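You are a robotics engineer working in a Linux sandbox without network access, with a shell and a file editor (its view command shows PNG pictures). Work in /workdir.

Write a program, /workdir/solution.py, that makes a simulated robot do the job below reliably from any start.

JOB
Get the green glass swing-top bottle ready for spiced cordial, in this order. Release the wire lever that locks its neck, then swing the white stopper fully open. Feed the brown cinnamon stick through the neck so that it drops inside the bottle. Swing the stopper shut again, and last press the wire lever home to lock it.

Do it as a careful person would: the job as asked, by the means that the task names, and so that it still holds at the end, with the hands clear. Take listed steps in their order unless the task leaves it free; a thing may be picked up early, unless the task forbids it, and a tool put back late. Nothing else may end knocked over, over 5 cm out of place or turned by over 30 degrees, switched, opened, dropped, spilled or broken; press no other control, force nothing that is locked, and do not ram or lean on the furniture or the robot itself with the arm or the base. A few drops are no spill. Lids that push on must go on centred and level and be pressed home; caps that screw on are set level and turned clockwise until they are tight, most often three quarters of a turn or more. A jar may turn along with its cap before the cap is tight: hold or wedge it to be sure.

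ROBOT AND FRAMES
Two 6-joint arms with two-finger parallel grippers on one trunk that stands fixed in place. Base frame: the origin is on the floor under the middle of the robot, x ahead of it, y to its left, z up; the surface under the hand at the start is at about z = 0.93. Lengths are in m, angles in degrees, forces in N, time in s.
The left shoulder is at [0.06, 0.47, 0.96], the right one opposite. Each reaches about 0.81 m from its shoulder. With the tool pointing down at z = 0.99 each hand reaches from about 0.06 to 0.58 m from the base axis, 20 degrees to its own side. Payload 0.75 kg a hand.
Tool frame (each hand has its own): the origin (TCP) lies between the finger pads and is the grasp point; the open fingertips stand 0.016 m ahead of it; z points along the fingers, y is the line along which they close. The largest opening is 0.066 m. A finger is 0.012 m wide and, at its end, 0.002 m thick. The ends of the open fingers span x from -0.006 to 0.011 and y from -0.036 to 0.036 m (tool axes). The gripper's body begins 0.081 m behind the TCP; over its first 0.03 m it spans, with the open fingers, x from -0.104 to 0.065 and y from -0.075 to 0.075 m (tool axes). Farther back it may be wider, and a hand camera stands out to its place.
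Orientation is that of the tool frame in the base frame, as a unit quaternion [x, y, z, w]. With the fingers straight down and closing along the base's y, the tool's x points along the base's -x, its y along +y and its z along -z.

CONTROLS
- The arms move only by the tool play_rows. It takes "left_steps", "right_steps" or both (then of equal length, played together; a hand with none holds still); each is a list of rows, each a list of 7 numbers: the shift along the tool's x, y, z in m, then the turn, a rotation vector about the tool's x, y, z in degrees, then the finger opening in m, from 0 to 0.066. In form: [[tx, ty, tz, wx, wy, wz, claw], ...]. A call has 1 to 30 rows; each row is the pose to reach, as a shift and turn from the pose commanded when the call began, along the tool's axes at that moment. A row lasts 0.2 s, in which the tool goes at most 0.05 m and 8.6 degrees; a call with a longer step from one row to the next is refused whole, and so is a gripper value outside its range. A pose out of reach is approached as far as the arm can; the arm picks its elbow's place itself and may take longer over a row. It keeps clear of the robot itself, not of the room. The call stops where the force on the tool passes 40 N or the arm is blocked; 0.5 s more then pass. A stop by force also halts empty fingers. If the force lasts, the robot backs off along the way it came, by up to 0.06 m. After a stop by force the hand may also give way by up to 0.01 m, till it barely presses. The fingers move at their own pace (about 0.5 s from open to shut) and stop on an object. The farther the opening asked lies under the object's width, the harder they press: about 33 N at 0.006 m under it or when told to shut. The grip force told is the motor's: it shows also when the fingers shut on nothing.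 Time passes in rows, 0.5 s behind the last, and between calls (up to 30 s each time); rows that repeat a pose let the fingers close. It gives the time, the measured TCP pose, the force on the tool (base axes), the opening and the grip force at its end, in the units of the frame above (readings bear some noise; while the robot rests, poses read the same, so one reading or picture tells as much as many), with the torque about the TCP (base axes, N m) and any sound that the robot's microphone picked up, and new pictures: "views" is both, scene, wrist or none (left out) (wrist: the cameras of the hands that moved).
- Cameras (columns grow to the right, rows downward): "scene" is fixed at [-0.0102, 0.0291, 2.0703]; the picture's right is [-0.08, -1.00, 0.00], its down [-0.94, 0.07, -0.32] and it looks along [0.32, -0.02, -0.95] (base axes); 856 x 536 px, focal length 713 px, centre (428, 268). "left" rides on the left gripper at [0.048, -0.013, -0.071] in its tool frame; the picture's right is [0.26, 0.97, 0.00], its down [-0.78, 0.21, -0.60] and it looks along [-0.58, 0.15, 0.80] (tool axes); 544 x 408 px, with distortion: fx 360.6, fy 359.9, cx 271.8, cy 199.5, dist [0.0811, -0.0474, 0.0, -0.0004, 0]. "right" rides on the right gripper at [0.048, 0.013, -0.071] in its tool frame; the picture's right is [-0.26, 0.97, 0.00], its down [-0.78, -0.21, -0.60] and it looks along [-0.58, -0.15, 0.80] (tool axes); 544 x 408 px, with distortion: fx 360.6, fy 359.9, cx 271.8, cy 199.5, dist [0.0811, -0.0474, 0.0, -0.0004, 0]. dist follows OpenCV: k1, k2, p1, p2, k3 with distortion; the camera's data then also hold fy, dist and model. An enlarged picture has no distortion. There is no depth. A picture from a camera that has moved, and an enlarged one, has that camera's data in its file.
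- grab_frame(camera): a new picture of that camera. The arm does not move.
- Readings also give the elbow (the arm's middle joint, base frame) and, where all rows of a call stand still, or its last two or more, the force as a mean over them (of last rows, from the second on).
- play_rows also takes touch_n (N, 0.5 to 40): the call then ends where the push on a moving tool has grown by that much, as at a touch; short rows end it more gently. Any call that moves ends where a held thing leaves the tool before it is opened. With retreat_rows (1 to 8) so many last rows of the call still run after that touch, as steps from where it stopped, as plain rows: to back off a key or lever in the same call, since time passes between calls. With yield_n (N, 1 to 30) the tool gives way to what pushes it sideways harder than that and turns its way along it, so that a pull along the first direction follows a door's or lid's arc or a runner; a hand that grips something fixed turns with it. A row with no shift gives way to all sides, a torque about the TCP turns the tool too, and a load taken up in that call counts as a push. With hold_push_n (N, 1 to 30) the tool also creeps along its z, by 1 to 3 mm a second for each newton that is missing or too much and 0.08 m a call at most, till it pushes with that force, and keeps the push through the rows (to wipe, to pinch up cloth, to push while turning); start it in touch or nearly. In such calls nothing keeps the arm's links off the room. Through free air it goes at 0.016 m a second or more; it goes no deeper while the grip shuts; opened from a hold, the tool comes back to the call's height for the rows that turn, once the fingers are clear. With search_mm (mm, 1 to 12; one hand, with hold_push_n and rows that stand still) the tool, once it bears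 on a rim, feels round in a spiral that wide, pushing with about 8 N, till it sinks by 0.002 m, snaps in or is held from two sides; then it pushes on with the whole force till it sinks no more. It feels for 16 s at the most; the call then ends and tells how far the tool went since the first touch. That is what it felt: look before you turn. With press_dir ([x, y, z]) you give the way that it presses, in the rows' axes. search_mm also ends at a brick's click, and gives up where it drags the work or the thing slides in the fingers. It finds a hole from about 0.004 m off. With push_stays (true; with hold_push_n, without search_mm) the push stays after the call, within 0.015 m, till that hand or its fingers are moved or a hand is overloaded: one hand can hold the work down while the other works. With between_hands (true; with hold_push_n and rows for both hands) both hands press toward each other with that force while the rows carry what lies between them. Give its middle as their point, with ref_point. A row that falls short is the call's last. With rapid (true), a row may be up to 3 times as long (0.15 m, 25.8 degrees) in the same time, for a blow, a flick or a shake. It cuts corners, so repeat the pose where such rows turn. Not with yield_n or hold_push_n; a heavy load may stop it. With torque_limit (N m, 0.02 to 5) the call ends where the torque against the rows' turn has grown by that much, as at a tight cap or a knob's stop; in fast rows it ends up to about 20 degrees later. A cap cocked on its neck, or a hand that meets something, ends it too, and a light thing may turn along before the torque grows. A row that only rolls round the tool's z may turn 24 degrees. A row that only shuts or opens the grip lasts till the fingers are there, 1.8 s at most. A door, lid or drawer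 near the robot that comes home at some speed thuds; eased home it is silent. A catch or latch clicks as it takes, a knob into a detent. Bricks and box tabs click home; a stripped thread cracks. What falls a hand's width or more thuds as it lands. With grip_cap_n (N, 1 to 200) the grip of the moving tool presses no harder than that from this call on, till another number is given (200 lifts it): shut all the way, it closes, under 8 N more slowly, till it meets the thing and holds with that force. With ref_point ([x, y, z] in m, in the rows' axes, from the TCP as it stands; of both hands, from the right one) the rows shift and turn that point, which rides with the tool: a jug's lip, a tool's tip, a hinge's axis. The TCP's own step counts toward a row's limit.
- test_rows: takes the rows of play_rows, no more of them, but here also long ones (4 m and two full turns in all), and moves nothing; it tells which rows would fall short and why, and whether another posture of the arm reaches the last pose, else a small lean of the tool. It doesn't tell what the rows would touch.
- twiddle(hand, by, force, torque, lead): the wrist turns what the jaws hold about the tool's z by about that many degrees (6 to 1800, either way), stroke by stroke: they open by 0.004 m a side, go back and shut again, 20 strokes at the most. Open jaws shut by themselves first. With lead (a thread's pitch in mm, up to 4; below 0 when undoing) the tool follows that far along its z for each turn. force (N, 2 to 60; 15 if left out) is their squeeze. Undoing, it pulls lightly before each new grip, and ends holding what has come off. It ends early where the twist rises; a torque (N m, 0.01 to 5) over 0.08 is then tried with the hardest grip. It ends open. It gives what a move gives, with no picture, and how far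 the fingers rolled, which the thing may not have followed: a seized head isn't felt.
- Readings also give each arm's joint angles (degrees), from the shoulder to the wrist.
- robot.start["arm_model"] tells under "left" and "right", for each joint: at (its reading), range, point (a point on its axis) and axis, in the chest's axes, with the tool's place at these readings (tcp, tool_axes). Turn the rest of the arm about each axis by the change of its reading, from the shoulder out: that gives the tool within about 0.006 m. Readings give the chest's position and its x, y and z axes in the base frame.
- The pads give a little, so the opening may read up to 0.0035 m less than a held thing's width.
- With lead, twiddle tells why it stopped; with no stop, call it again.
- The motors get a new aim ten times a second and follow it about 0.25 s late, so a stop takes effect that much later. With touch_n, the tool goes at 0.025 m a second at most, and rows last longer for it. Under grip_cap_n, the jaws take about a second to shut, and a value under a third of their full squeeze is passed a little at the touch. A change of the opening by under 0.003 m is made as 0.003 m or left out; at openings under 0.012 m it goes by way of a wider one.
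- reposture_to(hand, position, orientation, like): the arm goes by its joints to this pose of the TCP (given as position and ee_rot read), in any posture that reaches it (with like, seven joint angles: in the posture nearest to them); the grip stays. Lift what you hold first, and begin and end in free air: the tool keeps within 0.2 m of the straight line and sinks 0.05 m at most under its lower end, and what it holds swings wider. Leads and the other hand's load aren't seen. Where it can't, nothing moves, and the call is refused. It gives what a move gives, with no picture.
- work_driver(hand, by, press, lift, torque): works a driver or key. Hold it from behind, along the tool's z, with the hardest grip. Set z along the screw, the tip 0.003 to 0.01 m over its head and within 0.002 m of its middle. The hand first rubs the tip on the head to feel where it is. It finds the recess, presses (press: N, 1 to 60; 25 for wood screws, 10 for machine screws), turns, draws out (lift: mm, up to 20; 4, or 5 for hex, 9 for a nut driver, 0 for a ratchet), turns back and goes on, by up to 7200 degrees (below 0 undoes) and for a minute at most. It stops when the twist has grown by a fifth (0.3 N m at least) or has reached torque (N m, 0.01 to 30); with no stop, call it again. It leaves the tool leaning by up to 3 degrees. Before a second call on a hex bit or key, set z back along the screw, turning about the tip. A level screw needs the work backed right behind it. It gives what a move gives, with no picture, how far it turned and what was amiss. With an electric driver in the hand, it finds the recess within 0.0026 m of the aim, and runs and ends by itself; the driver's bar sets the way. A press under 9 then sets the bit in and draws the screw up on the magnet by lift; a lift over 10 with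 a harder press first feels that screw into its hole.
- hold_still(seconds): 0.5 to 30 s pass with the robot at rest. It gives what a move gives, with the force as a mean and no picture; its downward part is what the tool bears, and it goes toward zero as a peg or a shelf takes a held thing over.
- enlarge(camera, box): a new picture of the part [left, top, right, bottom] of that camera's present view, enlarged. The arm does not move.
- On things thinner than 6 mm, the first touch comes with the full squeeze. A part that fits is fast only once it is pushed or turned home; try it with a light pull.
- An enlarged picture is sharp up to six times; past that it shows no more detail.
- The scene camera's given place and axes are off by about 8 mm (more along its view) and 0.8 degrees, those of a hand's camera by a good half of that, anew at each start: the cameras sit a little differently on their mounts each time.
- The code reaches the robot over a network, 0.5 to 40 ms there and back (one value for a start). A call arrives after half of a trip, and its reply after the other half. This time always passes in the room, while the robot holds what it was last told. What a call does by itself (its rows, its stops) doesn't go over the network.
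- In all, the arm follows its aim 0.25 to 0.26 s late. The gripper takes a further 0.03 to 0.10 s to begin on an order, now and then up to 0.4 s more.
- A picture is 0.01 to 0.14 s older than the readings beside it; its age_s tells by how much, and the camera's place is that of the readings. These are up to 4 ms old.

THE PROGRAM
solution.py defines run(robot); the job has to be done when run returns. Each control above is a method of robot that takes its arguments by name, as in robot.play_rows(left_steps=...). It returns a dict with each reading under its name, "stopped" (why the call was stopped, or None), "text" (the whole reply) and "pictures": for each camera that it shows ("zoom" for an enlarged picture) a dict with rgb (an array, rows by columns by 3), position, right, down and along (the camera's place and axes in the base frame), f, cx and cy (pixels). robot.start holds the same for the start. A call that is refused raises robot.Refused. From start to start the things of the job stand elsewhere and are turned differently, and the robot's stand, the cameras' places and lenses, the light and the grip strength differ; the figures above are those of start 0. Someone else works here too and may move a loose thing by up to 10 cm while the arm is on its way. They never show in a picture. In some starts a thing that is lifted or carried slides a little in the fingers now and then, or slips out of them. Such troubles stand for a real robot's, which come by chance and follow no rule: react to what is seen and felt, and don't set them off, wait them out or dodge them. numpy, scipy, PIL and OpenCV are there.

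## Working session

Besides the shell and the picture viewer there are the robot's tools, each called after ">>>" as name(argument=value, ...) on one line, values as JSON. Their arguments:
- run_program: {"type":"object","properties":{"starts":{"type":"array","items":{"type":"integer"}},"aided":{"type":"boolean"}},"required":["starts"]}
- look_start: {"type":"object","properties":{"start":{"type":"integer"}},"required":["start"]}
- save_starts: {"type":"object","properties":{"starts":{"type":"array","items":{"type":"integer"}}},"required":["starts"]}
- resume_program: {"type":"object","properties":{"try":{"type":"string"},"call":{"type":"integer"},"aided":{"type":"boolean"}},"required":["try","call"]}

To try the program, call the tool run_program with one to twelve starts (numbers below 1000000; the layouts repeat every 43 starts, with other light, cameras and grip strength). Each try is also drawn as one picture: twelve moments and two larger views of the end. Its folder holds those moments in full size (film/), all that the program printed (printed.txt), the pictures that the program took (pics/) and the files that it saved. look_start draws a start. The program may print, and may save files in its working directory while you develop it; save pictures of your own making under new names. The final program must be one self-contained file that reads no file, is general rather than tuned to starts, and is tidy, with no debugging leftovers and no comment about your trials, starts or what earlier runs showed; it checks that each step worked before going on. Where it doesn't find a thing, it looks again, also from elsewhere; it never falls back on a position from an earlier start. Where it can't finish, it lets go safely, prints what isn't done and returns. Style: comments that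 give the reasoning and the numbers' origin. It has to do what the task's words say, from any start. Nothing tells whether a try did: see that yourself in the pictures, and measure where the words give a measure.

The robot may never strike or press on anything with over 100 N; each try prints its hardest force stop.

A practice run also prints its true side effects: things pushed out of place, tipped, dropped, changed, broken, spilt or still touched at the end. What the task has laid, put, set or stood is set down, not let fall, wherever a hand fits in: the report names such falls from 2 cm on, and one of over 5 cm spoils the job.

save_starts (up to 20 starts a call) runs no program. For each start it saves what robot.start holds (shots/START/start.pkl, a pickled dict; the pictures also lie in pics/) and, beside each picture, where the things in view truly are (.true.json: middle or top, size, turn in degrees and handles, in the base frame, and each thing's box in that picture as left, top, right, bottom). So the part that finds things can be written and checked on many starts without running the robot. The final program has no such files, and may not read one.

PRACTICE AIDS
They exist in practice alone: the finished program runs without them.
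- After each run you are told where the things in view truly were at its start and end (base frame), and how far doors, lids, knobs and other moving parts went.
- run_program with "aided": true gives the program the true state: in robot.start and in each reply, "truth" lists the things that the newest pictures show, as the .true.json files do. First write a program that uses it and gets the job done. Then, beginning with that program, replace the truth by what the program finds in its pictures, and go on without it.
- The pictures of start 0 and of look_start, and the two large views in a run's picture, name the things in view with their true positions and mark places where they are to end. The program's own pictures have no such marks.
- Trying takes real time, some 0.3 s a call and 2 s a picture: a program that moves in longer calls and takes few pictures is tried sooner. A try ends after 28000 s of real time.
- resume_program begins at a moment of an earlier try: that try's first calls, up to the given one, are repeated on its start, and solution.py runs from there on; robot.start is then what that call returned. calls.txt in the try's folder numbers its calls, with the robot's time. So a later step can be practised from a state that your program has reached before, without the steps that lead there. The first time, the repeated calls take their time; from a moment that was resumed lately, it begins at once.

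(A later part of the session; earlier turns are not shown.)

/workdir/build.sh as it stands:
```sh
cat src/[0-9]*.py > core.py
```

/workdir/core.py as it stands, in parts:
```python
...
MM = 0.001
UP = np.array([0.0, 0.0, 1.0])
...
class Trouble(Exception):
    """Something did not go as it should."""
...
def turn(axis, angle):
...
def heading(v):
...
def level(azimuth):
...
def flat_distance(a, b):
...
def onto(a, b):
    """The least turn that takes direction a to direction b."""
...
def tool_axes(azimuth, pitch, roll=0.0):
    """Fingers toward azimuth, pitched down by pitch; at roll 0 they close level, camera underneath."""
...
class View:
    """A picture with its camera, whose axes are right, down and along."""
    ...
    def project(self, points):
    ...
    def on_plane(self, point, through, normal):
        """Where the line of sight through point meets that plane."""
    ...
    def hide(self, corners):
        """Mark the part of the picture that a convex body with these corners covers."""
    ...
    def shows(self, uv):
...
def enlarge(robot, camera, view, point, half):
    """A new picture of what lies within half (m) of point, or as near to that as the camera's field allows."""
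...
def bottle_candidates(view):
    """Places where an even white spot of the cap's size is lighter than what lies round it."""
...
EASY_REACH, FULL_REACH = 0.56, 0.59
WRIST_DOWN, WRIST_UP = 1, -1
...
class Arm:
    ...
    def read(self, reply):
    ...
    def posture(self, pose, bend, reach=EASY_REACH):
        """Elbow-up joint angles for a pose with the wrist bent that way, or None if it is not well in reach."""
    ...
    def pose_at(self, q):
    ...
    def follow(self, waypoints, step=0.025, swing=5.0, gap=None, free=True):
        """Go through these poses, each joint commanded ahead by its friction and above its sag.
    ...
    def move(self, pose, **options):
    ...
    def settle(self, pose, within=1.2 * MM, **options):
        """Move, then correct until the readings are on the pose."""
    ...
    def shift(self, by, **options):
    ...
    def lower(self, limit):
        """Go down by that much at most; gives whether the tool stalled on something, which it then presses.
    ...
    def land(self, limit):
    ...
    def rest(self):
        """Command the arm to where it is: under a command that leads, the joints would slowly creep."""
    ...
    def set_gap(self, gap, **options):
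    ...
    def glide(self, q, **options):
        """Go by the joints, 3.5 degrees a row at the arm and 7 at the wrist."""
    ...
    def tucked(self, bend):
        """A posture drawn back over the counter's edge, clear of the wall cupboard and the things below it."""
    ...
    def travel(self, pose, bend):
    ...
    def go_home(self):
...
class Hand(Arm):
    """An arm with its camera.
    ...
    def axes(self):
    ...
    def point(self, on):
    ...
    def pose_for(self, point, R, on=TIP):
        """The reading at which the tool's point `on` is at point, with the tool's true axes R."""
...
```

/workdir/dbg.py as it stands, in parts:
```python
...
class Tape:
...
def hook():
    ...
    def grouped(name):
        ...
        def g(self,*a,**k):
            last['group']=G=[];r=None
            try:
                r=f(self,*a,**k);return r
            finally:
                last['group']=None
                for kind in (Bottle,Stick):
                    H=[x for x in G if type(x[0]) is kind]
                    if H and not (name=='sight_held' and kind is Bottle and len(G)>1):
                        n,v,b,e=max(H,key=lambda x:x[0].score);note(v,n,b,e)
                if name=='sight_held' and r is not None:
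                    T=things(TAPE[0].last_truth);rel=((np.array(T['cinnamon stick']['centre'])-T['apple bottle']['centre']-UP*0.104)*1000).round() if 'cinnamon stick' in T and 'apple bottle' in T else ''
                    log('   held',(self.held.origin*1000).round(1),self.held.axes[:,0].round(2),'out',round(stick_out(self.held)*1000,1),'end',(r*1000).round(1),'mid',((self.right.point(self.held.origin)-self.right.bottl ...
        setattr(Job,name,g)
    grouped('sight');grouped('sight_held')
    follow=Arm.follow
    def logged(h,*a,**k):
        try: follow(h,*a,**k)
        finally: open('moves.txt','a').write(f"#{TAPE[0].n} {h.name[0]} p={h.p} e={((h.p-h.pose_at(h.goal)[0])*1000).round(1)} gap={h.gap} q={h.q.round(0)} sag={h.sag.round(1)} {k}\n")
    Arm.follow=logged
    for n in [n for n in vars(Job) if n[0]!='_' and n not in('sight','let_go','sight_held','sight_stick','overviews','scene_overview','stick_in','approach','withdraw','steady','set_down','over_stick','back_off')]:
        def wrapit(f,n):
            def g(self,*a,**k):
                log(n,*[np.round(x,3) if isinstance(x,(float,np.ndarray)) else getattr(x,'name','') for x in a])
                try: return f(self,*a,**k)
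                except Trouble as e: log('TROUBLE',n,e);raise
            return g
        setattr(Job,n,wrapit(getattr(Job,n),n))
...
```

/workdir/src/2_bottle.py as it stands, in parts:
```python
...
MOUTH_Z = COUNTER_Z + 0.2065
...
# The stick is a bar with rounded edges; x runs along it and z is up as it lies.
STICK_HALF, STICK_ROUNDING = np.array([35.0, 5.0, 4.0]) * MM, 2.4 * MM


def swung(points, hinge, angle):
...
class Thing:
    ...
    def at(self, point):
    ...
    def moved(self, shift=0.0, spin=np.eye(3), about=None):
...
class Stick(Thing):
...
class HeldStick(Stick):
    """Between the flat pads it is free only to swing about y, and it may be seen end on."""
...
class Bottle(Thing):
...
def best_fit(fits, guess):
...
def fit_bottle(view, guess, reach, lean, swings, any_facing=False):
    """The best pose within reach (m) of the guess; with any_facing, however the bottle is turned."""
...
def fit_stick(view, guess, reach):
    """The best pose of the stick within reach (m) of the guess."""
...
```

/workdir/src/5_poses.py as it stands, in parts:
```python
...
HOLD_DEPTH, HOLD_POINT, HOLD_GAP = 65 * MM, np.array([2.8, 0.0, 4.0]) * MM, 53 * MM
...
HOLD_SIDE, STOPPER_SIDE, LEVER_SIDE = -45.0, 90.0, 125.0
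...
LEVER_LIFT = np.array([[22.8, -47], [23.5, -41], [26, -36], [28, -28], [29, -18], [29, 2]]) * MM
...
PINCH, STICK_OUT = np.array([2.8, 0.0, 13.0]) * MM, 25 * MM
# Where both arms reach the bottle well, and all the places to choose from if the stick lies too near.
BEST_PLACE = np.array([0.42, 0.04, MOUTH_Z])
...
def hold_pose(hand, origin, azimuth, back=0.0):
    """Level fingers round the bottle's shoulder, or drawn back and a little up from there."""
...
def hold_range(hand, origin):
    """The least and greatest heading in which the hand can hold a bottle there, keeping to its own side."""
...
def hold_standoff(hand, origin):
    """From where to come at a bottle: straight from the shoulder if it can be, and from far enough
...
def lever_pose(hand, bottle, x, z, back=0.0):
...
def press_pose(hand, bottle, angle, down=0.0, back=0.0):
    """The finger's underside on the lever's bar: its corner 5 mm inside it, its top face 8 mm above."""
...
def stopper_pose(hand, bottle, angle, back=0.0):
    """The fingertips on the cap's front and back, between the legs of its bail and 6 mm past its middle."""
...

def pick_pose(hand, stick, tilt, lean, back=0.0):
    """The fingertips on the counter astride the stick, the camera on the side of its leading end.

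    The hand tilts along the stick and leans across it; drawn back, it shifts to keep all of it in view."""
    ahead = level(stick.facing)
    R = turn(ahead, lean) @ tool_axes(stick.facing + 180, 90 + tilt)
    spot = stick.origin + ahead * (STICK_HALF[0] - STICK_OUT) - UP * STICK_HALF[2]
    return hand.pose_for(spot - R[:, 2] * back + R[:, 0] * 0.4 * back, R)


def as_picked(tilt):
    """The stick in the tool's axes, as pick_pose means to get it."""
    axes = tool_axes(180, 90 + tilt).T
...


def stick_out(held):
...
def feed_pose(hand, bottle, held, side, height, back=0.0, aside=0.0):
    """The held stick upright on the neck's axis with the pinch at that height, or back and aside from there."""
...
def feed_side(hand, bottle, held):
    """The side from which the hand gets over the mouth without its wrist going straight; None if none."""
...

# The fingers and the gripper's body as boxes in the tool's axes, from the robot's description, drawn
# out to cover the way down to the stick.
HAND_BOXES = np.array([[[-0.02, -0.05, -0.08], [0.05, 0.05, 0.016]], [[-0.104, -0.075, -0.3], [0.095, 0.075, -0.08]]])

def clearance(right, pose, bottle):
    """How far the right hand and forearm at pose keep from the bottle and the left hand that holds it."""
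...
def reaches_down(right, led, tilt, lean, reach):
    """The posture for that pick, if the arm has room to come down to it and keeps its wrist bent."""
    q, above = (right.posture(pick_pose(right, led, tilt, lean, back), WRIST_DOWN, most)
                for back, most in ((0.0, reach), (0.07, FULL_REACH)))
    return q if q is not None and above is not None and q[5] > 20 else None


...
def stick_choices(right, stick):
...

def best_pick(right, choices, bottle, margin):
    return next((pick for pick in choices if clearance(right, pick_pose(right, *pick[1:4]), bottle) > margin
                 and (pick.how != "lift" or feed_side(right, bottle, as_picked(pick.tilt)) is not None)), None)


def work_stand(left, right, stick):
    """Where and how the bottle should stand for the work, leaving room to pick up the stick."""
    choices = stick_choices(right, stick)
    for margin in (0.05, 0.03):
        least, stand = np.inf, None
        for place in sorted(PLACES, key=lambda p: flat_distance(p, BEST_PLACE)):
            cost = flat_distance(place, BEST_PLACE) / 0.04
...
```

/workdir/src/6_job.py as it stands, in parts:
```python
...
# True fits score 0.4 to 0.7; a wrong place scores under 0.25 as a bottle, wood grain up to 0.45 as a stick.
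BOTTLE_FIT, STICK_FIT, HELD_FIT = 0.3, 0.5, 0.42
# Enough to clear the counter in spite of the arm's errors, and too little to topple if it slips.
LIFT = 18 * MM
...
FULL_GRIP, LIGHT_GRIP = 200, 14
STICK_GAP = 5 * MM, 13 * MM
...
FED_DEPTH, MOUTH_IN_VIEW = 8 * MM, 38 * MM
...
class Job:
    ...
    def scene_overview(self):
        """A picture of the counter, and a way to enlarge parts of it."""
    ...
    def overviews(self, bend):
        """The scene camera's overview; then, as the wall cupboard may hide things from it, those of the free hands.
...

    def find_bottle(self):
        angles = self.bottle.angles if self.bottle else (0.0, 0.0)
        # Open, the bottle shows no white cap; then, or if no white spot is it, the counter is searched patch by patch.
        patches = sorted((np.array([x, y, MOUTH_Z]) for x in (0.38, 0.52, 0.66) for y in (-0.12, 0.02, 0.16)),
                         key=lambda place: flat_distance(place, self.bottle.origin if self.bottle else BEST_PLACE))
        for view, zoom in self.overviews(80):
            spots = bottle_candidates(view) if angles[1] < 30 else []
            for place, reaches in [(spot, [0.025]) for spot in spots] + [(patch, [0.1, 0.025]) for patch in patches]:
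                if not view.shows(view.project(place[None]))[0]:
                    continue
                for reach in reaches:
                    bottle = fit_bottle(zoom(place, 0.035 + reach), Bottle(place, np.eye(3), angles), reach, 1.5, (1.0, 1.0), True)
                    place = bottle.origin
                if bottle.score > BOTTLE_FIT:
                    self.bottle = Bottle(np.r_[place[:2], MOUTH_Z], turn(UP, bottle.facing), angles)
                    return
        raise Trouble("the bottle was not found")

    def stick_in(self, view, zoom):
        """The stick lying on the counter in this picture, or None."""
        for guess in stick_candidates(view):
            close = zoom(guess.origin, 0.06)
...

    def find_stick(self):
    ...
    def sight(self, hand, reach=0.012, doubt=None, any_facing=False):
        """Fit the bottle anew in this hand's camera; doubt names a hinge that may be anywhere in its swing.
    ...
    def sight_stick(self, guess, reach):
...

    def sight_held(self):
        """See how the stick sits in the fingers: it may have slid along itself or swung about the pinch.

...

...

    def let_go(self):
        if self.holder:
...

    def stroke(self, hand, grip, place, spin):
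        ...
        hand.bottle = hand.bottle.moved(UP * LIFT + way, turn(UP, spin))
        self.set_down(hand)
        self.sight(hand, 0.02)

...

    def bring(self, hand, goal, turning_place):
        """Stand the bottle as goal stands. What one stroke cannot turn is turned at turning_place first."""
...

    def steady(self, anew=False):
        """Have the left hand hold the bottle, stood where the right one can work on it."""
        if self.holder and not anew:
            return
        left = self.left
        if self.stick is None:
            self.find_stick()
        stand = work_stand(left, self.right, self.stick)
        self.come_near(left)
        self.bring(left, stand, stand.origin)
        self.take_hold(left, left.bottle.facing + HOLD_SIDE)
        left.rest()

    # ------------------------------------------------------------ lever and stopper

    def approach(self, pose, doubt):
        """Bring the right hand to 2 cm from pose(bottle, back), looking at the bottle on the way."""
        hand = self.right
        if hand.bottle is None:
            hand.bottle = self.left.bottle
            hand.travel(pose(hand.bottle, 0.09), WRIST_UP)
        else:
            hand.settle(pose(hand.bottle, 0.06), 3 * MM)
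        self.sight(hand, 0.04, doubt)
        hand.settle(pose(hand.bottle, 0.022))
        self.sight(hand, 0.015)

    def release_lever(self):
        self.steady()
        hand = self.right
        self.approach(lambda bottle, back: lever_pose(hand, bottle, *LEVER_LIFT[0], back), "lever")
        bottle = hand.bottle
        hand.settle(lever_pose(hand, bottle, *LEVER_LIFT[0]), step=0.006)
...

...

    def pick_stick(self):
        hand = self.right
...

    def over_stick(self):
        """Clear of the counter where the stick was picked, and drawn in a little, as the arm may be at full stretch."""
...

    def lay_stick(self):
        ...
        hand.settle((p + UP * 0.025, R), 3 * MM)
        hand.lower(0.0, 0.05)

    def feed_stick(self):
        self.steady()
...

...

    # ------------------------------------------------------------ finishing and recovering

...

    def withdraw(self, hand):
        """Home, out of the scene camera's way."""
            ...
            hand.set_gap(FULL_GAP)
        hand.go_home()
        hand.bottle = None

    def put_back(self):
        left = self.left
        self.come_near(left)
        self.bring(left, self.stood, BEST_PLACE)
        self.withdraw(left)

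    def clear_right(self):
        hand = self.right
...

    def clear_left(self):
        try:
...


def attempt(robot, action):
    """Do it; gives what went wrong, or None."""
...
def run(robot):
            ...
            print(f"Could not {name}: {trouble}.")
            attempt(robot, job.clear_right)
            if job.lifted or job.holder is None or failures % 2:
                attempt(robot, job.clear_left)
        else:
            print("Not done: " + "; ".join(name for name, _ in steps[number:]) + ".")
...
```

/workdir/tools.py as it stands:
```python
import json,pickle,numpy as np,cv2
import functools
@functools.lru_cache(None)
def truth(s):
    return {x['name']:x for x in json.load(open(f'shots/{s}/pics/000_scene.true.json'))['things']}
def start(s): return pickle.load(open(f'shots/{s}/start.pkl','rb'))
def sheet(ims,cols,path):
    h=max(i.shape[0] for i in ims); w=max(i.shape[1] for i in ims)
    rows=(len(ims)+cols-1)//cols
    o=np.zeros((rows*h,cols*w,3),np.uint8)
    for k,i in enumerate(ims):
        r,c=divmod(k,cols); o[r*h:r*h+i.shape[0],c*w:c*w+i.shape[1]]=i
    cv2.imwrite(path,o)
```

View /workdir/tmp/a.png

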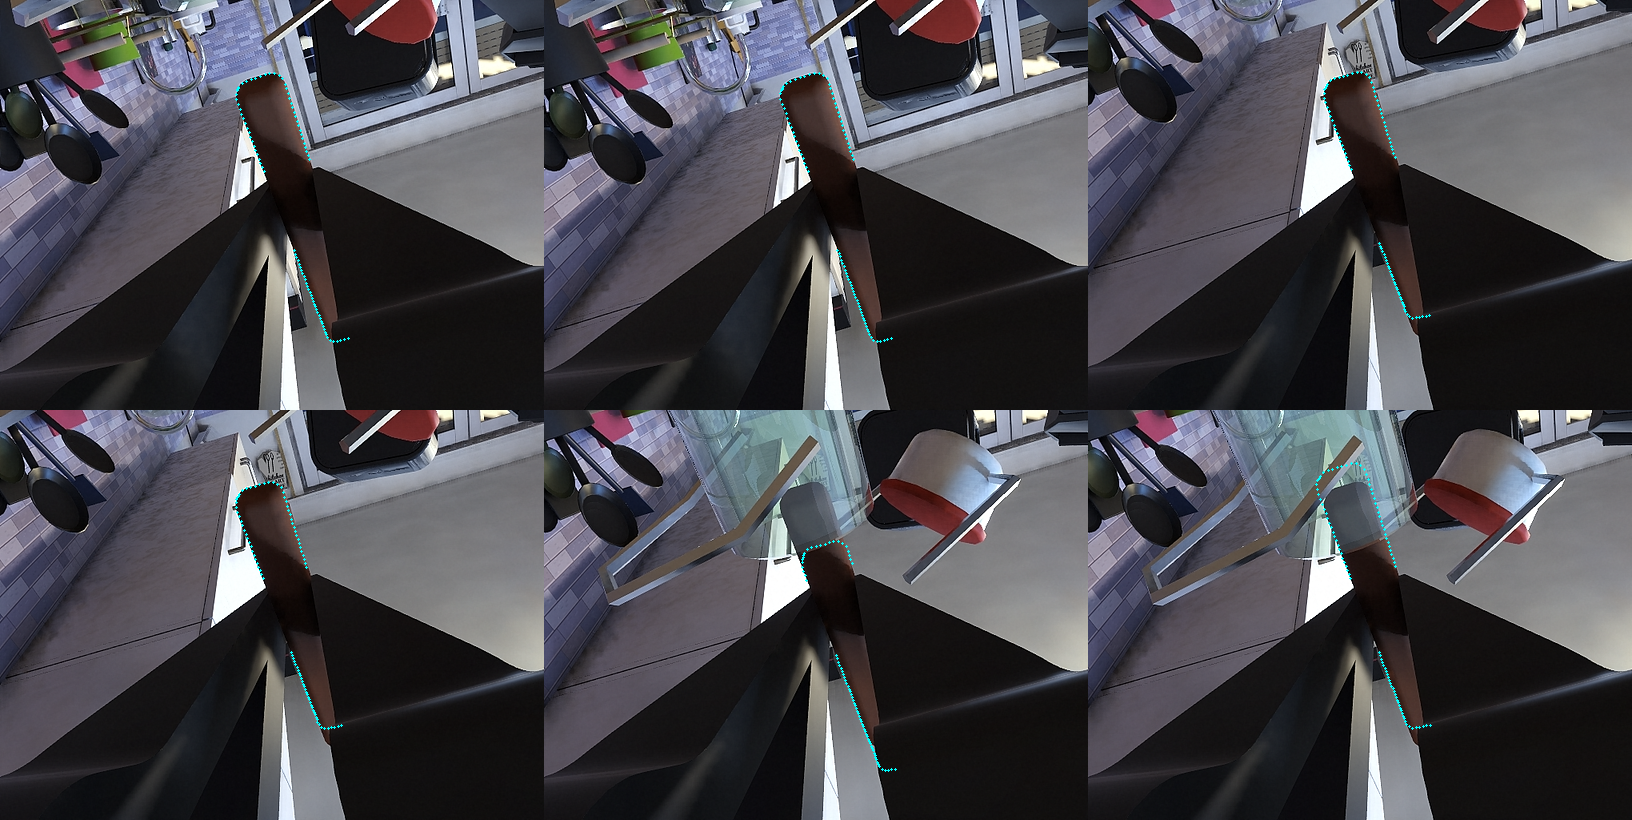

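```bash
cd /workdir; python - <<'EOF'
import re
p='src/5_poses.py';s=open(p).read()
old=s[s.index('def pick_pose('):s.index('def as_picked(')]
new='''def pick_pose(hand, stick, tilt, lean, up=0.0):
    """The fingertips on the counter astride the stick, the camera on the side of its leading end.

    The hand tilts along the stick and leans across it; raised, it also draws back to keep it in view."""
    ahead = level(stick.facing)
    R = turn(ahead, lean) @ tool_axes(stick.facing + 180, 90 + tilt)
    spot, away = stick.origin + ahead * (STICK_HALF[0] - STICK_OUT) - UP * STICK_HALF[2], R @ [SIGHT_SLOPE, 0, -1]
    return hand.pose_for(spot + away * up / away[2], R)


'''
s=s.replace(old,new)
s=s.replace('''# Where both arms reach the bottle well''','''# A hand's camera looks across the fingers; drawn back, the hand keeps its aim in view by shifting so much along x.
SIGHT_SLOPE = 0.4
# Where both arms reach the bottle well''')
s=s.replace('''# The fingers and the gripper's body as boxes in the tool's axes, from the robot's description, drawn
# out to cover the way down to the stick.
HAND_BOXES = np.array([[[-0.02, -0.05, -0.08], [0.05, 0.05, 0.016]], [[-0.104, -0.075, -0.3], [0.095, 0.075, -0.08]]])''',
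'''# The fingers and the gripper's body as boxes in the tool's axes, from the robot's description.
HAND_BOXES = np.array([[[-0.03, -0.05, -0.08], [0.03, 0.05, 0.016]], [[-0.104, -0.075, -0.24], [0.065, 0.075, -0.08]]])''')
s=s.replace('''    q, above = (right.posture(pick_pose(right, led, tilt, lean, back), WRIST_DOWN, most)
                for back, most in ((0.0, reach), (0.07, FULL_REACH)))''','''    q, above = (right.posture(pick_pose(right, led, tilt, lean, up), WRIST_DOWN, most)
                for up, most in ((0.0, reach), (0.07, FULL_REACH)))''')
old=s[s.index('def best_pick('):s.index('def work_stand(')]
new='''def best_pick(right, choices, bottle, margin):
    """The first choice that keeps clear of the bottle and from which the stick can be fed."""
    for pick in choices:
        if (all(clearance(right, pick_pose(right, *pick[1:4], up), bottle) > margin for up in (0.0, 0.07))
                and (pick.how != "lift" or feed_side(right, bottle, as_picked(pick.tilt)) is not None)):
            return pick
    return None


'''
s=s.replace(old,new)
open(p,'w').write(s)

p='src/6_job.py';s=open(p).read()
def sub(a,b,new):
    global s
    i=s.index(a);j=s.index(b,i);s=s[:i]+new+s[j:]
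sub('    def find_bottle(','    def stick_in(','''    def find_bottle(self):
        last = self.bottle or Bottle(BEST_PLACE, np.eye(3))
        # Open, the bottle shows no white cap; then, or if no white spot is it, the counter is searched patch by patch.
        patches = sorted((np.array([x, y, MOUTH_Z]) for x in (0.38, 0.52, 0.66) for y in (-0.12, 0.02, 0.16)),
                         key=lambda place: flat_distance(place, last.origin))
        for view, zoom in self.overviews(80):
            spots = bottle_candidates(view) if last.stopper < 30 else []
            searches = [(spot, [0.025]) for spot in spots] + [(patch, [0.1, 0.025]) for patch in patches]
            for place, reaches in [(last.origin, [0.05, 0.025])] * (self.bottle is not None) + searches:
                if not view.shows(view.project(place[None]))[0]:
                    continue
                for reach in reaches:
                    guess = Bottle(place, last.axes, last.angles)
                    bottle = fit_bottle(zoom(place, 0.035 + reach), guess, reach, 1.5, (1.0, 1.0), any_facing=True)
                    place = bottle.origin
                if bottle.score > FOUND_FIT and abs(place[2] - MOUTH_Z) < 0.045:
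                    self.bottle = Bottle(np.r_[place[:2], MOUTH_Z], turn(UP, bottle.facing), last.angles)
                    return
        raise Trouble("the bottle was not found")

''')
sub('    def sight_held(','    def let_go(','''    def in_hand(self):
        """The held stick where the right hand reckons it to be."""
        if not STICK_GAP[0] < self.right.gap < STICK_GAP[1]:
            raise Trouble("the stick is not in the fingers")
        return HeldStick(self.right.point(self.held.origin), self.right.axes @ self.held.axes)

    def sight_held(self):
        """See with the hand's camera whether the stick has swung about the pinch or slid along itself."""
        hand, guess = self.right, self.in_hand()
        view, pinch, across = hand.look(guess.origin, 0.06), hand.point(PINCH), hand.axes[:, 1]
        swings = [guess.moved(spin=turn(across, swing), about=pinch) for swing in range(-48, 49, 12)]
        stick = best_fit([fit_stick(view, swing, 0.02) for swing in swings], guess)
        if stick.score < STICK_FIT:
            raise Trouble("the stick was not seen in the fingers")
        # From here a swing is seen to some 5 degrees only, and a small one is more likely none.
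        if stick.axes[:, 0] @ guess.axes[:, 0] < np.cos(np.radians(10)):
            guess = guess.moved(spin=onto(guess.axes[:, 0], stick.axes[:, 0]), about=pinch)
        end = STICK_END if view.shows(view.project(stick.at([STICK_END])))[0] else -STICK_END
        slide = (view.on_plane(stick.at(end), guess.origin, guess.axes[:, 2]) - guess.at(end)) @ guess.axes[:, 0]
        self.keep_held(guess.moved(guess.axes[:, 0] * slide))

    def keep_held(self, stick):
        hand = self.right
        self.held = HeldStick((stick.origin - hand.p) @ hand.axes * [1, 0, 1], hand.axes.T @ stick.axes)

    def sight_from_above(self):
        """The hand's camera cannot tell how far ahead of it the stick is; the scene camera sees just that.

        The bottle, which shows in both, ties the two together. Where either is hidden, the reckoning stands."""
        hand, guess = self.right, self.in_hand()
        view = View(enlarge(self.robot, "scene", self.scene, (guess.origin + hand.bottle.origin) / 2, 0.07))
        bottle = fit_bottle(view, hand.bottle, 0.05, 1.5, (1.0, 1.0))
        view.position = view.position + hand.bottle.origin - bottle.origin
        stick = fit_stick(view, guess, 0.01)
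        if bottle.score > BOTTLE_FIT and stick.score > HELD_FIT:
            stick.origin = view.on_plane(stick.origin, guess.origin, UP)
            self.keep_held(stick)
            # Between the pads it cannot have shifted sideways; the two cameras share that difference.
            hand.bottle = hand.bottle.moved((self.in_hand().origin - stick.origin) / 2)

    def stick_end(self):
        """The held stick's leading end, from the middle of the mouth."""
        return self.in_hand().at(STICK_END) - self.right.bottle.origin

    # ------------------------------------------------------------ moving the bottle

    def carrier(self, place):
        """The left hand moves the bottle, unless only the right one reaches that place."""
        return self.left if hold_range(self.left, place) is not None else self.right

    def come_near(self, hand=None):
        """Have a hand open before the bottle with a fresh sight of it, and the other out of its way."""
        if self.holder is not None and hand in (None, self.holder):
            hand = self.holder
            self.withdraw(self.right)
            self.let_go()
            self.sight(hand)
            return hand
        self.withdraw(self.right)
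        self.let_go()
        self.withdraw(self.left)
        self.find_bottle()
        for idle in (self.right, self.left):
            self.withdraw(idle)
        hand = hand or self.carrier(self.bottle.origin)
        hand.bottle = self.bottle
        hand.travel(hold_standoff(hand, self.bottle.origin), WRIST_UP)
        self.sight(hand, 0.05, any_facing=True)
        return hand

    def take_hold(self, hand, azimuth):
        def distance():
            return flat_distance(hand.point(HOLD_POINT), hand.bottle.origin)

        def step_to(back, toward):
            expected = hand.bottle.origin
            hand.settle(hold_pose(hand, expected, toward, back), MM + 0.03 * back, step=0.01)
            if flat_distance(self.sight(hand, 0.012 + 0.2 * back).origin, expected) > 0.01 + 0.3 * back:
                raise Trouble("the bottle has been moved")

        # In short steps with a look after each: a push of 4 cm rocks a bottle that has
        # been moved meanwhile, but it takes nearly 6 cm at this height to topple it.
        now = heading(hand.axes[:, 2])
        while distance() > 0.09:
            step_to(max(distance() - 0.035, 0.07), now)
        if abs(azimuth - now) > 8:
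            # Over a wide swivel the arm's error changes by more than the jaws clear the glass.
            hand.follow([hold_pose(hand, hand.bottle.origin, toward, 0.07)
                         for toward in np.linspace(now, azimuth, int(abs(azimuth - now) / 5) + 2)], step=0.012, swing=6)
            self.sight(hand, 0.03)
        if distance() > 0.05:
            step_to(0.038, azimuth)
        # The open jaws clear the glass by 6 mm a side; shut off-centre they would tilt the bottle.
        for _ in range(3):
            step_to(0.0, azimuth)
            if np.linalg.norm(hand.point(HOLD_POINT) + UP * HOLD_DEPTH - hand.bottle.origin) < 3 * MM:
                break
        self.holder, self.stood = hand, self.stood or hand.bottle
        hand.set_gap(0.0, grip_cap_n=FULL_GRIP)
        if abs(hand.gap - HOLD_GAP) > 7 * MM:
            self.let_go()
            raise Trouble("the jaws did not shut on the bottle's shoulder")

''')
sub('        self.set_down(hand)\n        self.sight','    def bring(','''        self.set_down()
        self.sight(hand, 0.02)

    def set_down(self):
        hand, before = self.holder, self.holder.p
        hand.land(LIFT + 0.04)
        hand.rest()
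        hand.bottle, self.lifted = hand.bottle.moved(hand.p - before), False
        self.let_go()

''')
sub('    def steady(','    # ------------------------------------------------------------ lever','''    def steady(self, anew=False):
        """Have the left hand hold the bottle, stood where the right one can work on it."""
        if self.holder and not anew:
            return
        left = self.left
        if self.stick is None:
            self.find_stick()
        stand = work_stand(left, self.right, self.stick)
        if self.come_near() is self.right:
            self.bring(self.right, stand, stand.origin)
            self.come_near(left)
        self.bring(left, stand, stand.origin)
        self.take_hold(left, left.bottle.facing + HOLD_SIDE)
        left.rest()
        self.right.bottle = left.bottle

''')
sub('    def approach(','    def release_lever(','''    def approach(self, pose, doubt):
        """Bring the right hand to 2 cm from pose(bottle, back), looking at the bottle on the way."""
        def standoff(back):
            p, R = pose(hand.bottle, back)
            return p + R[:, 0] * SIGHT_SLOPE * (back - 0.022), R

        hand = self.right
        if hand.q[5] > 0:
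            # The two arms' ideas of one place differ by up to 4 cm.
            hand.travel(standoff(0.11), WRIST_UP)
            self.sight(hand, 0.05, doubt)
        hand.settle(standoff(0.06), 3 * MM)
        self.sight(hand, 0.025, doubt)
        hand.settle(standoff(0.022))
        self.sight(hand, 0.015)

''')
sub('    def pick_stick(','    def over_stick(','''    def reach_stick(self):
        """Find the stick and set the right hand's fingertips down at it; gives the pick that this was for."""
        hand = self.right
        self.withdraw(hand)
        self.find_stick()
        pick = best_pick(hand, stick_choices(hand, self.stick), self.left.bottle, 0.02)
        if pick is None:
            self.steady(anew=True)
            pick = best_pick(hand, stick_choices(hand, self.stick), self.left.bottle, 0.01)
        if pick is None:
            raise Trouble("there is no room to pick up the stick")
        _, led, tilt, lean, how = pick
        stick = led if how != "rake" else self.stick
        offset, spin = led.origin - stick.origin, turn(UP, led.facing - stick.facing)
        hand.travel(pick_pose(hand, led, tilt, lean, 0.07), WRIST_DOWN)
        stick = self.sight_stick(stick, 0.04)
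        hand.settle(pick_pose(hand, stick.moved(offset, spin), tilt, lean, 0.025), 2 * MM)
        p, R = pick_pose(hand, self.sight_stick(stick, 0.012).moved(offset, spin), tilt, lean)
        # Half open, a leaning hand's lower finger meets the counter hardly before the other.
        hand.settle((p + UP * 0.018, R), gap=0.026 if how == "lift" else 0.036)
        hand.land(0.045)
        return pick

    def pick_stick(self):
        """Take the stick; one that lies too far away for that is first drawn nearer over the counter."""
        hand = self.right
        for _ in range(3):
            pick = self.reach_stick()
            if pick.how != "rake":
                hand.set_gap(0.0, grip_cap_n=LIGHT_GRIP)
            if pick.how == "lift":
                self.held, self.picked = as_picked(pick.tilt), hand.q
                hand.move(self.over_stick(), step=0.01)
                self.in_hand()
                return
            hand.rest()
            hand.shift(level(heading(hand.shoulder - hand.p)) * 0.1 - UP * 2 * MM, step=0.008)
            hand.set_gap(0.036)
            hand.shift(UP * 0.04, step=0.01)
        raise Trouble("the stick could not be drawn within reach")

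''')
s=s.replace("        hand.lower(0.0, 0.05)\n","        hand.land(0.05)\n        hand.rest()\n")
sub('    def feed_stick(','    # ------------------------------------------------------------ finishing','''    def feed_depth(self):
        """How deep the stick can go in while it is held, if it sits in the fingers well enough for that."""
        pitch = self.held.axes[2, 0]
        # The fingers, thicker farther back, stay 2 mm off the lip; more is needed if they point upward.
        depth = stick_out(self.held) - 10 * MM + 14 * MM * min(pitch, 0)
        if depth < FED_DEPTH + 2 * MM or not -0.3 < pitch < 0.6:
            raise Trouble("the stick sits badly in the fingers")
        return min(depth, 2 * FED_DEPTH)

    def enter_mouth(self, pose, back):
        """Centre the stick's end just over the mouth, or so far back from there, and lower it; gives whether it went in."""
        hand = self.right
        for look in range(5):
            hand.settle(pose(stick_out(self.held) + (6 if look else 12) * MM, back), step=0.004)
            if (hand.point(PINCH) - hand.bottle.origin)[2] < MOUTH_IN_VIEW:
                self.sight(hand, 0.008)
            self.sight_held()
            self.sight_from_above()
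            depth = self.feed_depth()
            # The bore leaves the stick 4.5 mm a side.
            if look and flat_distance(self.stick_end() + hand.axes[:, 2] * back, 0) < 2 * MM:
                break
        for _ in range(2):
            if not hand.lower(self.stick_end()[2] + depth):
                self.sight(hand, 0.008)
                self.sight_from_above()
                if self.stick_end()[2] < -FED_DEPTH:
                    return flat_distance(self.stick_end(), 0) < 8 * MM
        return False

    def feed_stick(self):
        self.steady()
        if self.held is None:
            self.pick_stick()
        hand = self.right
        side = feed_side(hand, hand.bottle, self.held) or LEVER_SIDE - 20

        def pose(height, back=0.0, aside=0.0):
            return feed_pose(hand, hand.bottle, self.held, side, height, back, aside)

        # The hand turns level well away from the bottle, and all the way over the counter. On its way in it
        # keeps the mouth in the strip of its picture that neither the fingers nor the stick hide.
        ways_in = np.array([[-36, 160, 32], [-8, 80, 24], [4, 45, 14]]) * MM
        q = hand.posture(pose(*ways_in[0]), WRIST_DOWN, FULL_REACH)
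        if q is None:
            raise Trouble("the stick cannot be brought upright to the mouth")
        hand.glide(q)
        for way_in, reach in zip(ways_in, (0.05, 0.02, 0.012)):
            hand.settle(pose(*way_in), 2 * MM)
            self.sight(hand, reach)
        self.sight_held()
        self.feed_depth()
        hand.follow([pose(stick_out(self.held) + 14 * MM, back) for back in (0.045, 0.0)], step=0.012)
        # Should it land on the lip, the aim is most likely off along the fingers.
        for back in np.array([0, 0, 5, -5, 9, -9]) * MM:
            if self.enter_mouth(pose, back):
                break
            hand.shift(UP * (14 * MM - self.stick_end()[2]), step=0.005)
        else:
            raise Trouble("the stick did not go into the mouth")
        hand.sounds.clear()
        hand.set_gap(0.02)
        self.held = None
        hand.shift(UP * 0.015 - hand.axes[:, 2] * 0.04, step=0.01)
        landed = "thud" in " ".join(hand.sounds)
        self.withdraw(hand)
        astray = self.stick_in(*self.scene_overview())
        if not landed or astray and flat_distance(astray.origin, self.bottle.origin) > 0.06:
            raise Trouble("the stick did not drop into the bottle")

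''')
s=s.replace("        hand.go_home()\n        hand.bottle = None\n","        hand.go_home()\n")
sub('    def put_back(','    def clear_right(','''    def put_back(self):
        hand = self.come_near(self.carrier(self.stood.origin))
        self.bring(hand, self.stood, BEST_PLACE)
        self.withdraw(hand)

''')
sub('    def clear_left(','def attempt(','''    def release_bottle(self):
        try:
            if self.lifted:
                self.set_down()
        finally:
            self.lifted = False
            self.let_go()

    def recover(self, thoroughly):
        """Get the right hand clear while the left one still steadies the bottle; then, if need be, that one too."""
        if self.lifted or self.holder is self.right:
            attempt(self.robot, self.release_bottle)
        attempt(self.robot, self.clear_right)
        if thoroughly or self.holder is None:
            attempt(self.robot, self.release_bottle)
            attempt(self.robot, lambda: self.withdraw(self.left))


''')
s=s.replace('''            attempt(robot, job.clear_right)
            if job.lifted or job.holder is None or failures % 2:
                attempt(robot, job.clear_left)
''','''            job.recover(thoroughly=failures % 2 == 1)
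''')
s=s.replace("BOTTLE_FIT, STICK_FIT, HELD_FIT = 0.3, 0.5, 0.42","BOTTLE_FIT, FOUND_FIT, STICK_FIT, HELD_FIT = 0.3, 0.35, 0.5, 0.4")
open(p,'w').write(s)
p='src/2_bottle.py';s=open(p).read()
s=s.replace("STICK_HALF, STICK_ROUNDING = np.array([35.0, 5.0, 4.0]) * MM, 2.4 * MM\n","STICK_HALF, STICK_ROUNDING = np.array([35.0, 5.0, 4.0]) * MM, 2.4 * MM\nSTICK_END = STICK_HALF * [1, 0, 0]\n")
open(p,'w').write(s)
p='dbg.py';s=open(p).read()
s=s.replace("H=[x for x in G if type(x[0]) is kind]","H=[x for x in G if isinstance(x[0],kind)]").replace("not (name=='sight_held' and kind is Bottle and len(G)>1)","not (name=='sight_from_above' and kind is Bottle and G[0][0].score>0.3)")
s=s.replace("if name=='sight_held' and r is not None:","if name in('sight_held','sight_from_above') and G and self.right.gap>0.005:\n                    r=self.stick_end()")
s=s.replace("grouped('sight');grouped('sight_held')","grouped('sight');grouped('sight_held');grouped('sight_from_above')")
s=s.replace("'over_stick','back_off')","'over_stick','back_off','in_hand','keep_held','stick_end','sight_from_above','feed_depth','carrier','recover')")
open(p,'w').write(s)
EOF
sh build.sh
cat > t3.py <<'EOF'
from dbg import *
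import time
class Rb: start=start(0)
L,R=Hand(Rb,'left'),Hand(Rb,'right')
for s in range(43):
    T=truth(s);t=T['cinnamon stick'];k=Stick(np.array(t['centre']),turn(UP,t['yaw']+90));t0=time.time()
    try: b=work_stand(L,R,k)
    except Trouble as e: print(s,e);continue
    c=best_pick(R,stick_choices(R,k),b,0.02);P=pick_pose(R,*c[1:4]);q=R.posture(P,1,FULL_REACH);held=as_picked(c[2] if c.how=='lift' else 0);side=feed_side(R,b,held)
    qa=R.posture(pick_pose(R,*c[1:4],0.07),1,FULL_REACH);ql=R.posture((P[0]+UP*0.02-P[1][:,2]*0.04,P[1]),1,0.6);qs=R.posture(feed_pose(R,b,held,side,-0.036,0.16,0.032),1,FULL_REACH)
    if qs is None: print(s,'no standoff');continue
    w1=[R.pose_at(R.tucked(1)*(1-u)+qa*u) for u in np.linspace(0,1,20)];w2=[R.pose_at(ql*(1-u)+qs*u) for u in np.linspace(0,1,20)]
    mill=np.array(T['coffee mill crank']['centre'])+[0,0.056,0] if 'coffee mill crank' in T else None
    def mc(p):
        loc=((np.array([[*mill[:2],z] for z in (0.96,1.0,1.04,1.06)])-p[0])@p[1])[:,None];B=HAND_BOXES
        return np.linalg.norm(loc-np.clip(loc,B[:,0],B[:,1]),axis=-1).min()-0.07
    corners=np.array([[x,y,z] for x in(-.104,.065) for y in(-.075,.075) for z in (-.081,-.2)])
    low=min((p[0]+corners@p[1].T)[:,2].min() for p in w1+w2)
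    st=[]
    for f in (lambda k:lever_pose(R,b,*LEVER_LIFT[0],k),lambda k:stopper_pose(R,b,0,k),lambda k:stopper_pose(R,b,130,k),lambda k:press_pose(R,b,74,back=k)):
        p,A=f(0.11);qq=R.posture((p+A[:,0]*0.035,A),-1,FULL_REACH);st.append(None if qq is None else int(qq[5]))
    print(s,b.origin[:2],round(b.facing),c.how,c[2],c[3],'J7',q[6].round(),'side',side,'J6',qs[5].round(),'clr %.3f %.3f %.3f'%(clearance(R,P,b),min(clearance(R,p,b) for p in w1),min(clearance(R,p,b) for p in w2)),'z %.3f %.3f'%(min(p[0][2] for p in w2),low),st,'' if mill is None else 'mill %.2f'%min(mc(p) for p in w1+w2+[P]),'%.0fs'%(time.time()-t0))
EOF
python t3.py
```

```text
0 [0.42 0.04] -25 lift 0 0 J7 -97.0 side 125.0 J6 82.0 clr 0.093 0.115 0.081 z 0.996 1.021 [-78, -35, -26, -78] mill 0.05 0s
1 [0.42 0.04] -25 drag -30 0 J7 -56.0 side 125.0 J6 82.0 clr 0.126 0.181 0.103 z 1.000 1.008 [-78, -35, -26, -78]  0s
2 [0.42 0.04] -25 lift 0 0 J7 -134.0 side 125.0 J6 82.0 clr 0.173 0.187 0.106 z 0.996 1.006 [-78, -35, -26, -78] mill 0.04 0s
3 [0.42 0.04] -25 drag -20 0 J7 -11.0 side 125.0 J6 82.0 clr 0.165 0.166 0.096 z 0.992 0.996 [-78, -35, -26, -78]  0s
4 [0.42 0.04] -25 lift 0 0 J7 -25.0 side 125.0 J6 82.0 clr 0.066 0.094 0.040 z 0.999 1.005 [-78, -35, -26, -78] mill -0.02 0s
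5 [0.42 0.04] -25 lift 0 0 J7 -79.0 side 125.0 J6 82.0 clr 0.069 0.080 0.045 z 0.998 1.021 [-78, -35, -26, -78]  0s
6 [0.42 0.04] -25 lift 0 0 J7 -148.0 side 125.0 J6 82.0 clr 0.045 0.055 0.045 z 0.996 1.002 [-78, -35, -26, -78]  0s
7 [0.42 0.04] -25 drag -30 0 J7 -8.0 side 125.0 J6 82.0 clr 0.151 0.151 0.089 z 0.985 0.988 [-78, -35, -26, -78]  0s
8 [0.4  0.06] -23 lift 0 0 J7 -43.0 side 125.0 J6 82.0 clr 0.031 0.059 0.031 z 0.996 1.007 [-78, -35, -26, -78] mill 0.03 0s
9 [0.42 0.04] -25 lift 0 0 J7 -87.0 side 125.0 J6 82.0 clr 0.261 0.242 0.107 z 0.996 1.022 [-78, -35, -26, -78] mill 0.06 0s
10 [0.42 0.04] -25 rake -25 0 J7 -8.0 side 125.0 J6 82.0 clr 0.137 0.137 0.087 z 0.989 0.992 [-78, -35, -26, -78]  0s
11 [0.42 0.04] -25 lift 0 0 J7 -45.0 side 125.0 J6 82.0 clr 0.118 0.137 0.084 z 1.000 1.011 [-78, -35, -26, -78] mill -0.02 0s
12 [0.42 0.04] -25 lift 0 0 J7 -23.0 side 125.0 J6 82.0 clr 0.070 0.098 0.066 z 0.997 1.003 [-78, -35, -26, -78]  0s
13 [0.42 0.04] -25 lift 0 0 J7 -45.0 side 125.0 J6 82.0 clr 0.091 0.115 0.091 z 0.996 1.008 [-78, -35, -26, -78] mill 0.05 0s
14 [0.44 0.08] -35 lift 0 0 J7 -77.0 side 125.0 J6 69.0 clr 0.054 0.053 0.041 z 0.997 1.023 [-65, -28, -19, -65] mill 0.02 0s
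15 [0.42 0.04] -25 lift 0 0 J7 11.0 side 125.0 J6 82.0 clr 0.153 0.153 0.094 z 0.996 0.997 [-78, -35, -26, -78]  0s
16 [0.4 0.1] -31 lift -12 6 J7 -46.0 side 125.0 J6 78.0 clr 0.033 0.072 0.036 z 0.984 0.962 [-65, -28, -19, -65]  0s
17 [0.42 0.04] -25 lift 0 0 J7 -22.0 side 125.0 J6 82.0 clr 0.117 0.133 0.096 z 0.996 1.001 [-78, -35, -26, -78]  0s
18 [0.38 0.06] -21 lift -6 0 J7 -11.0 side 125.0 J6 85.0 clr 0.057 0.058 0.035 z 0.989 0.979 [-79, -35, -27, -79] mill 0.12 0s
19 [0.44 0.08] -35 lift 0 0 J7 7.0 side 125.0 J6 69.0 clr 0.039 0.066 0.039 z 0.997 0.999 [-65, -28, -19, -65]  0s
20 [0.42 0.04] -25 lift 0 0 J7 -83.0 side 125.0 J6 82.0 clr 0.063 0.070 0.039 z 0.997 1.021 [-78, -35, -26, -78] mill 0.09 0s
21 [0.42 0.04] -25 lift 0 0 J7 -31.0 side 125.0 J6 82.0 clr 0.142 0.167 0.100 z 0.998 1.005 [-78, -35, -26, -78] mill 0.08 0s
22 [0.38 0.08] -25 lift -12 0 J7 38.0 side 125.0 J6 84.0 clr 0.027 0.035 0.016 z 0.968 0.947 [-72, -31, -21, -72] mill 0.10 0s
23 [0.38 0.1 ] -29 lift -12 0 J7 -11.0 side 125.0 J6 79.0 clr 0.032 0.048 0.025 z 0.981 0.962 [-66, -28, -19, -66] mill 0.13 0s
24 [0.4  0.04] -24 lift 0 0 J7 -3.0 side 125.0 J6 83.0 clr 0.034 0.034 0.019 z 0.996 0.998 [-79, -35, -27, -79]  0s
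25 [0.42 0.04] -25 lift 0 0 J7 -92.0 side 125.0 J6 82.0 clr 0.042 0.065 0.042 z 0.996 1.021 [-78, -35, -26, -78]  0s
26 [0.38 0.1 ] -29 rake -35 0 J7 -1.0 side 125.0 J6 70.0 clr 0.060 0.076 0.052 z 0.982 0.986 [-66, -28, -19, -66] mill 0.14 0s
27 [0.38 0.08] -25 lift 0 0 J7 7.0 side 125.0 J6 76.0 clr 0.054 0.054 0.028 z 0.997 1.000 [-72, -31, -21, -72] mill 0.11 0s
28 [0.42 0.04] -25 lift -6 0 J7 -0.0 side 125.0 J6 85.0 clr 0.176 0.176 0.095 z 0.987 0.976 [-78, -35, -26, -78]  0s
29 [0.42 0.04] -25 lift 0 0 J7 -19.0 side 125.0 J6 82.0 clr 0.103 0.124 0.085 z 0.999 1.004 [-78, -35, -26, -78]  0s
30 [0.42 0.04] -25 lift 0 0 J7 -120.0 side 125.0 J6 82.0 clr 0.113 0.122 0.081 z 0.996 1.012 [-78, -35, -26, -78] mill 0.08 0s
31 [0.42 0.06] -29 rake -40 0 J7 54.0 side 125.0 J6 76.0 clr 0.056 0.055 0.043 z 0.945 0.967 [-72, -30, -21, -72]  0s
32 [0.38 0.1 ] -29 lift 0 0 J7 16.0 side 125.0 J6 70.0 clr 0.031 0.037 0.020 z 0.997 0.999 [-66, -28, -19, -66] mill 0.17 0s
33 [0.42 0.04] -25 lift 0 0 J7 29.0 side 125.0 J6 82.0 clr 0.065 0.094 0.053 z 0.997 0.995 [-78, -35, -26, -78] mill 0.05 0s
34 [0.42 0.04] -25 lift 0 0 J7 -106.0 side 125.0 J6 82.0 clr 0.150 0.153 0.081 z 1.002 1.026 [-78, -35, -26, -78] mill 0.09 0s
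35 [0.42 0.04] -25 lift 0 0 J7 -119.0 side 125.0 J6 82.0 clr 0.141 0.115 0.069 z 1.000 1.019 [-78, -35, -26, -78]  0s
36 [0.44 0.06] -36 lift 0 0 J7 -94.0 side 125.0 J6 70.0 clr 0.032 0.032 0.032 z 0.997 1.017 [-66, -29, -19, -66]  0s
37 [0.42 0.04] -25 drag -20 0 J7 -16.0 side 125.0 J6 82.0 clr 0.258 0.236 0.107 z 0.994 0.998 [-78, -35, -26, -78]  0s
38 [0.4 0.1] -31 lift -6 0 J7 -16.0 side 125.0 J6 73.0 clr 0.042 0.065 0.040 z 0.991 0.984 [-65, -28, -19, -65]  0s
39 [0.42 0.04] -25 lift 0 0 J7 -48.0 side 125.0 J6 82.0 clr 0.077 0.105 0.064 z 0.998 1.010 [-78, -35, -26, -78] mill 0.24 0s
40 [0.38 0.1 ] -29 lift -6 0 J7 -28.0 side 125.0 J6 74.0 clr 0.052 0.077 0.050 z 0.993 0.989 [-66, -28, -19, -66] mill 0.20 0s
41 [0.42 0.04] -25 rake -25 0 J7 -7.0 side 125.0 J6 82.0 clr 0.122 0.122 0.083 z 0.989 0.992 [-78, -35, -26, -78]  0s
42 [0.42 0.04] -25 lift 0 0 J7 -13.0 side 125.0 J6 82.0 clr 0.038 0.066 0.038 z 0.996 1.000 [-78, -35, -26, -78] mill -0.02 0s
```

```bash
cd /workdir; python - <<'EOF'
from dbg import *
ims=[]
for s in (4,11,42,14):
    T=truth(s);print(s,{k:(v['centre'],v.get('size')) for k,v in T.items() if 'mill' in k or 'stick' in k})
    ims.append(start(s)['pictures']['scene']['rgb'][:,:,::-1])
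sheet(ims,2,'tmp/a.png')
EOF
```

```text
4 {'cinnamon stick': ([0.29, -0.15, 0.934], [0.01, 0.07, 0.008]), 'coffee mill crank': ([0.61, -0.456, 1.119], None), 'coffee mill': ([0.61, -0.4, 1.011], [0.12, 0.12, 0.163])}
11 {'cinnamon stick': ([0.363, -0.246, 0.934], [0.01, 0.07, 0.008]), 'coffee mill crank': ([0.61, -0.456, 1.119], None), 'coffee mill': ([0.61, -0.4, 1.011], [0.12, 0.12, 0.163])}
42 {'cinnamon stick': ([0.382, -0.156, 0.934], [0.01, 0.07, 0.008]), 'coffee mill crank': ([0.61, -0.456, 1.119], None), 'coffee mill': ([0.61, -0.4, 1.011], [0.12, 0.12, 0.163])}
14 {'cinnamon stick': ([0.342, -0.082, 0.934], [0.01, 0.07, 0.008]), 'coffee mill crank': ([0.61, -0.456, 1.119], None), 'coffee mill': ([0.61, -0.4, 1.011], [0.12, 0.12, 0.163])}
```

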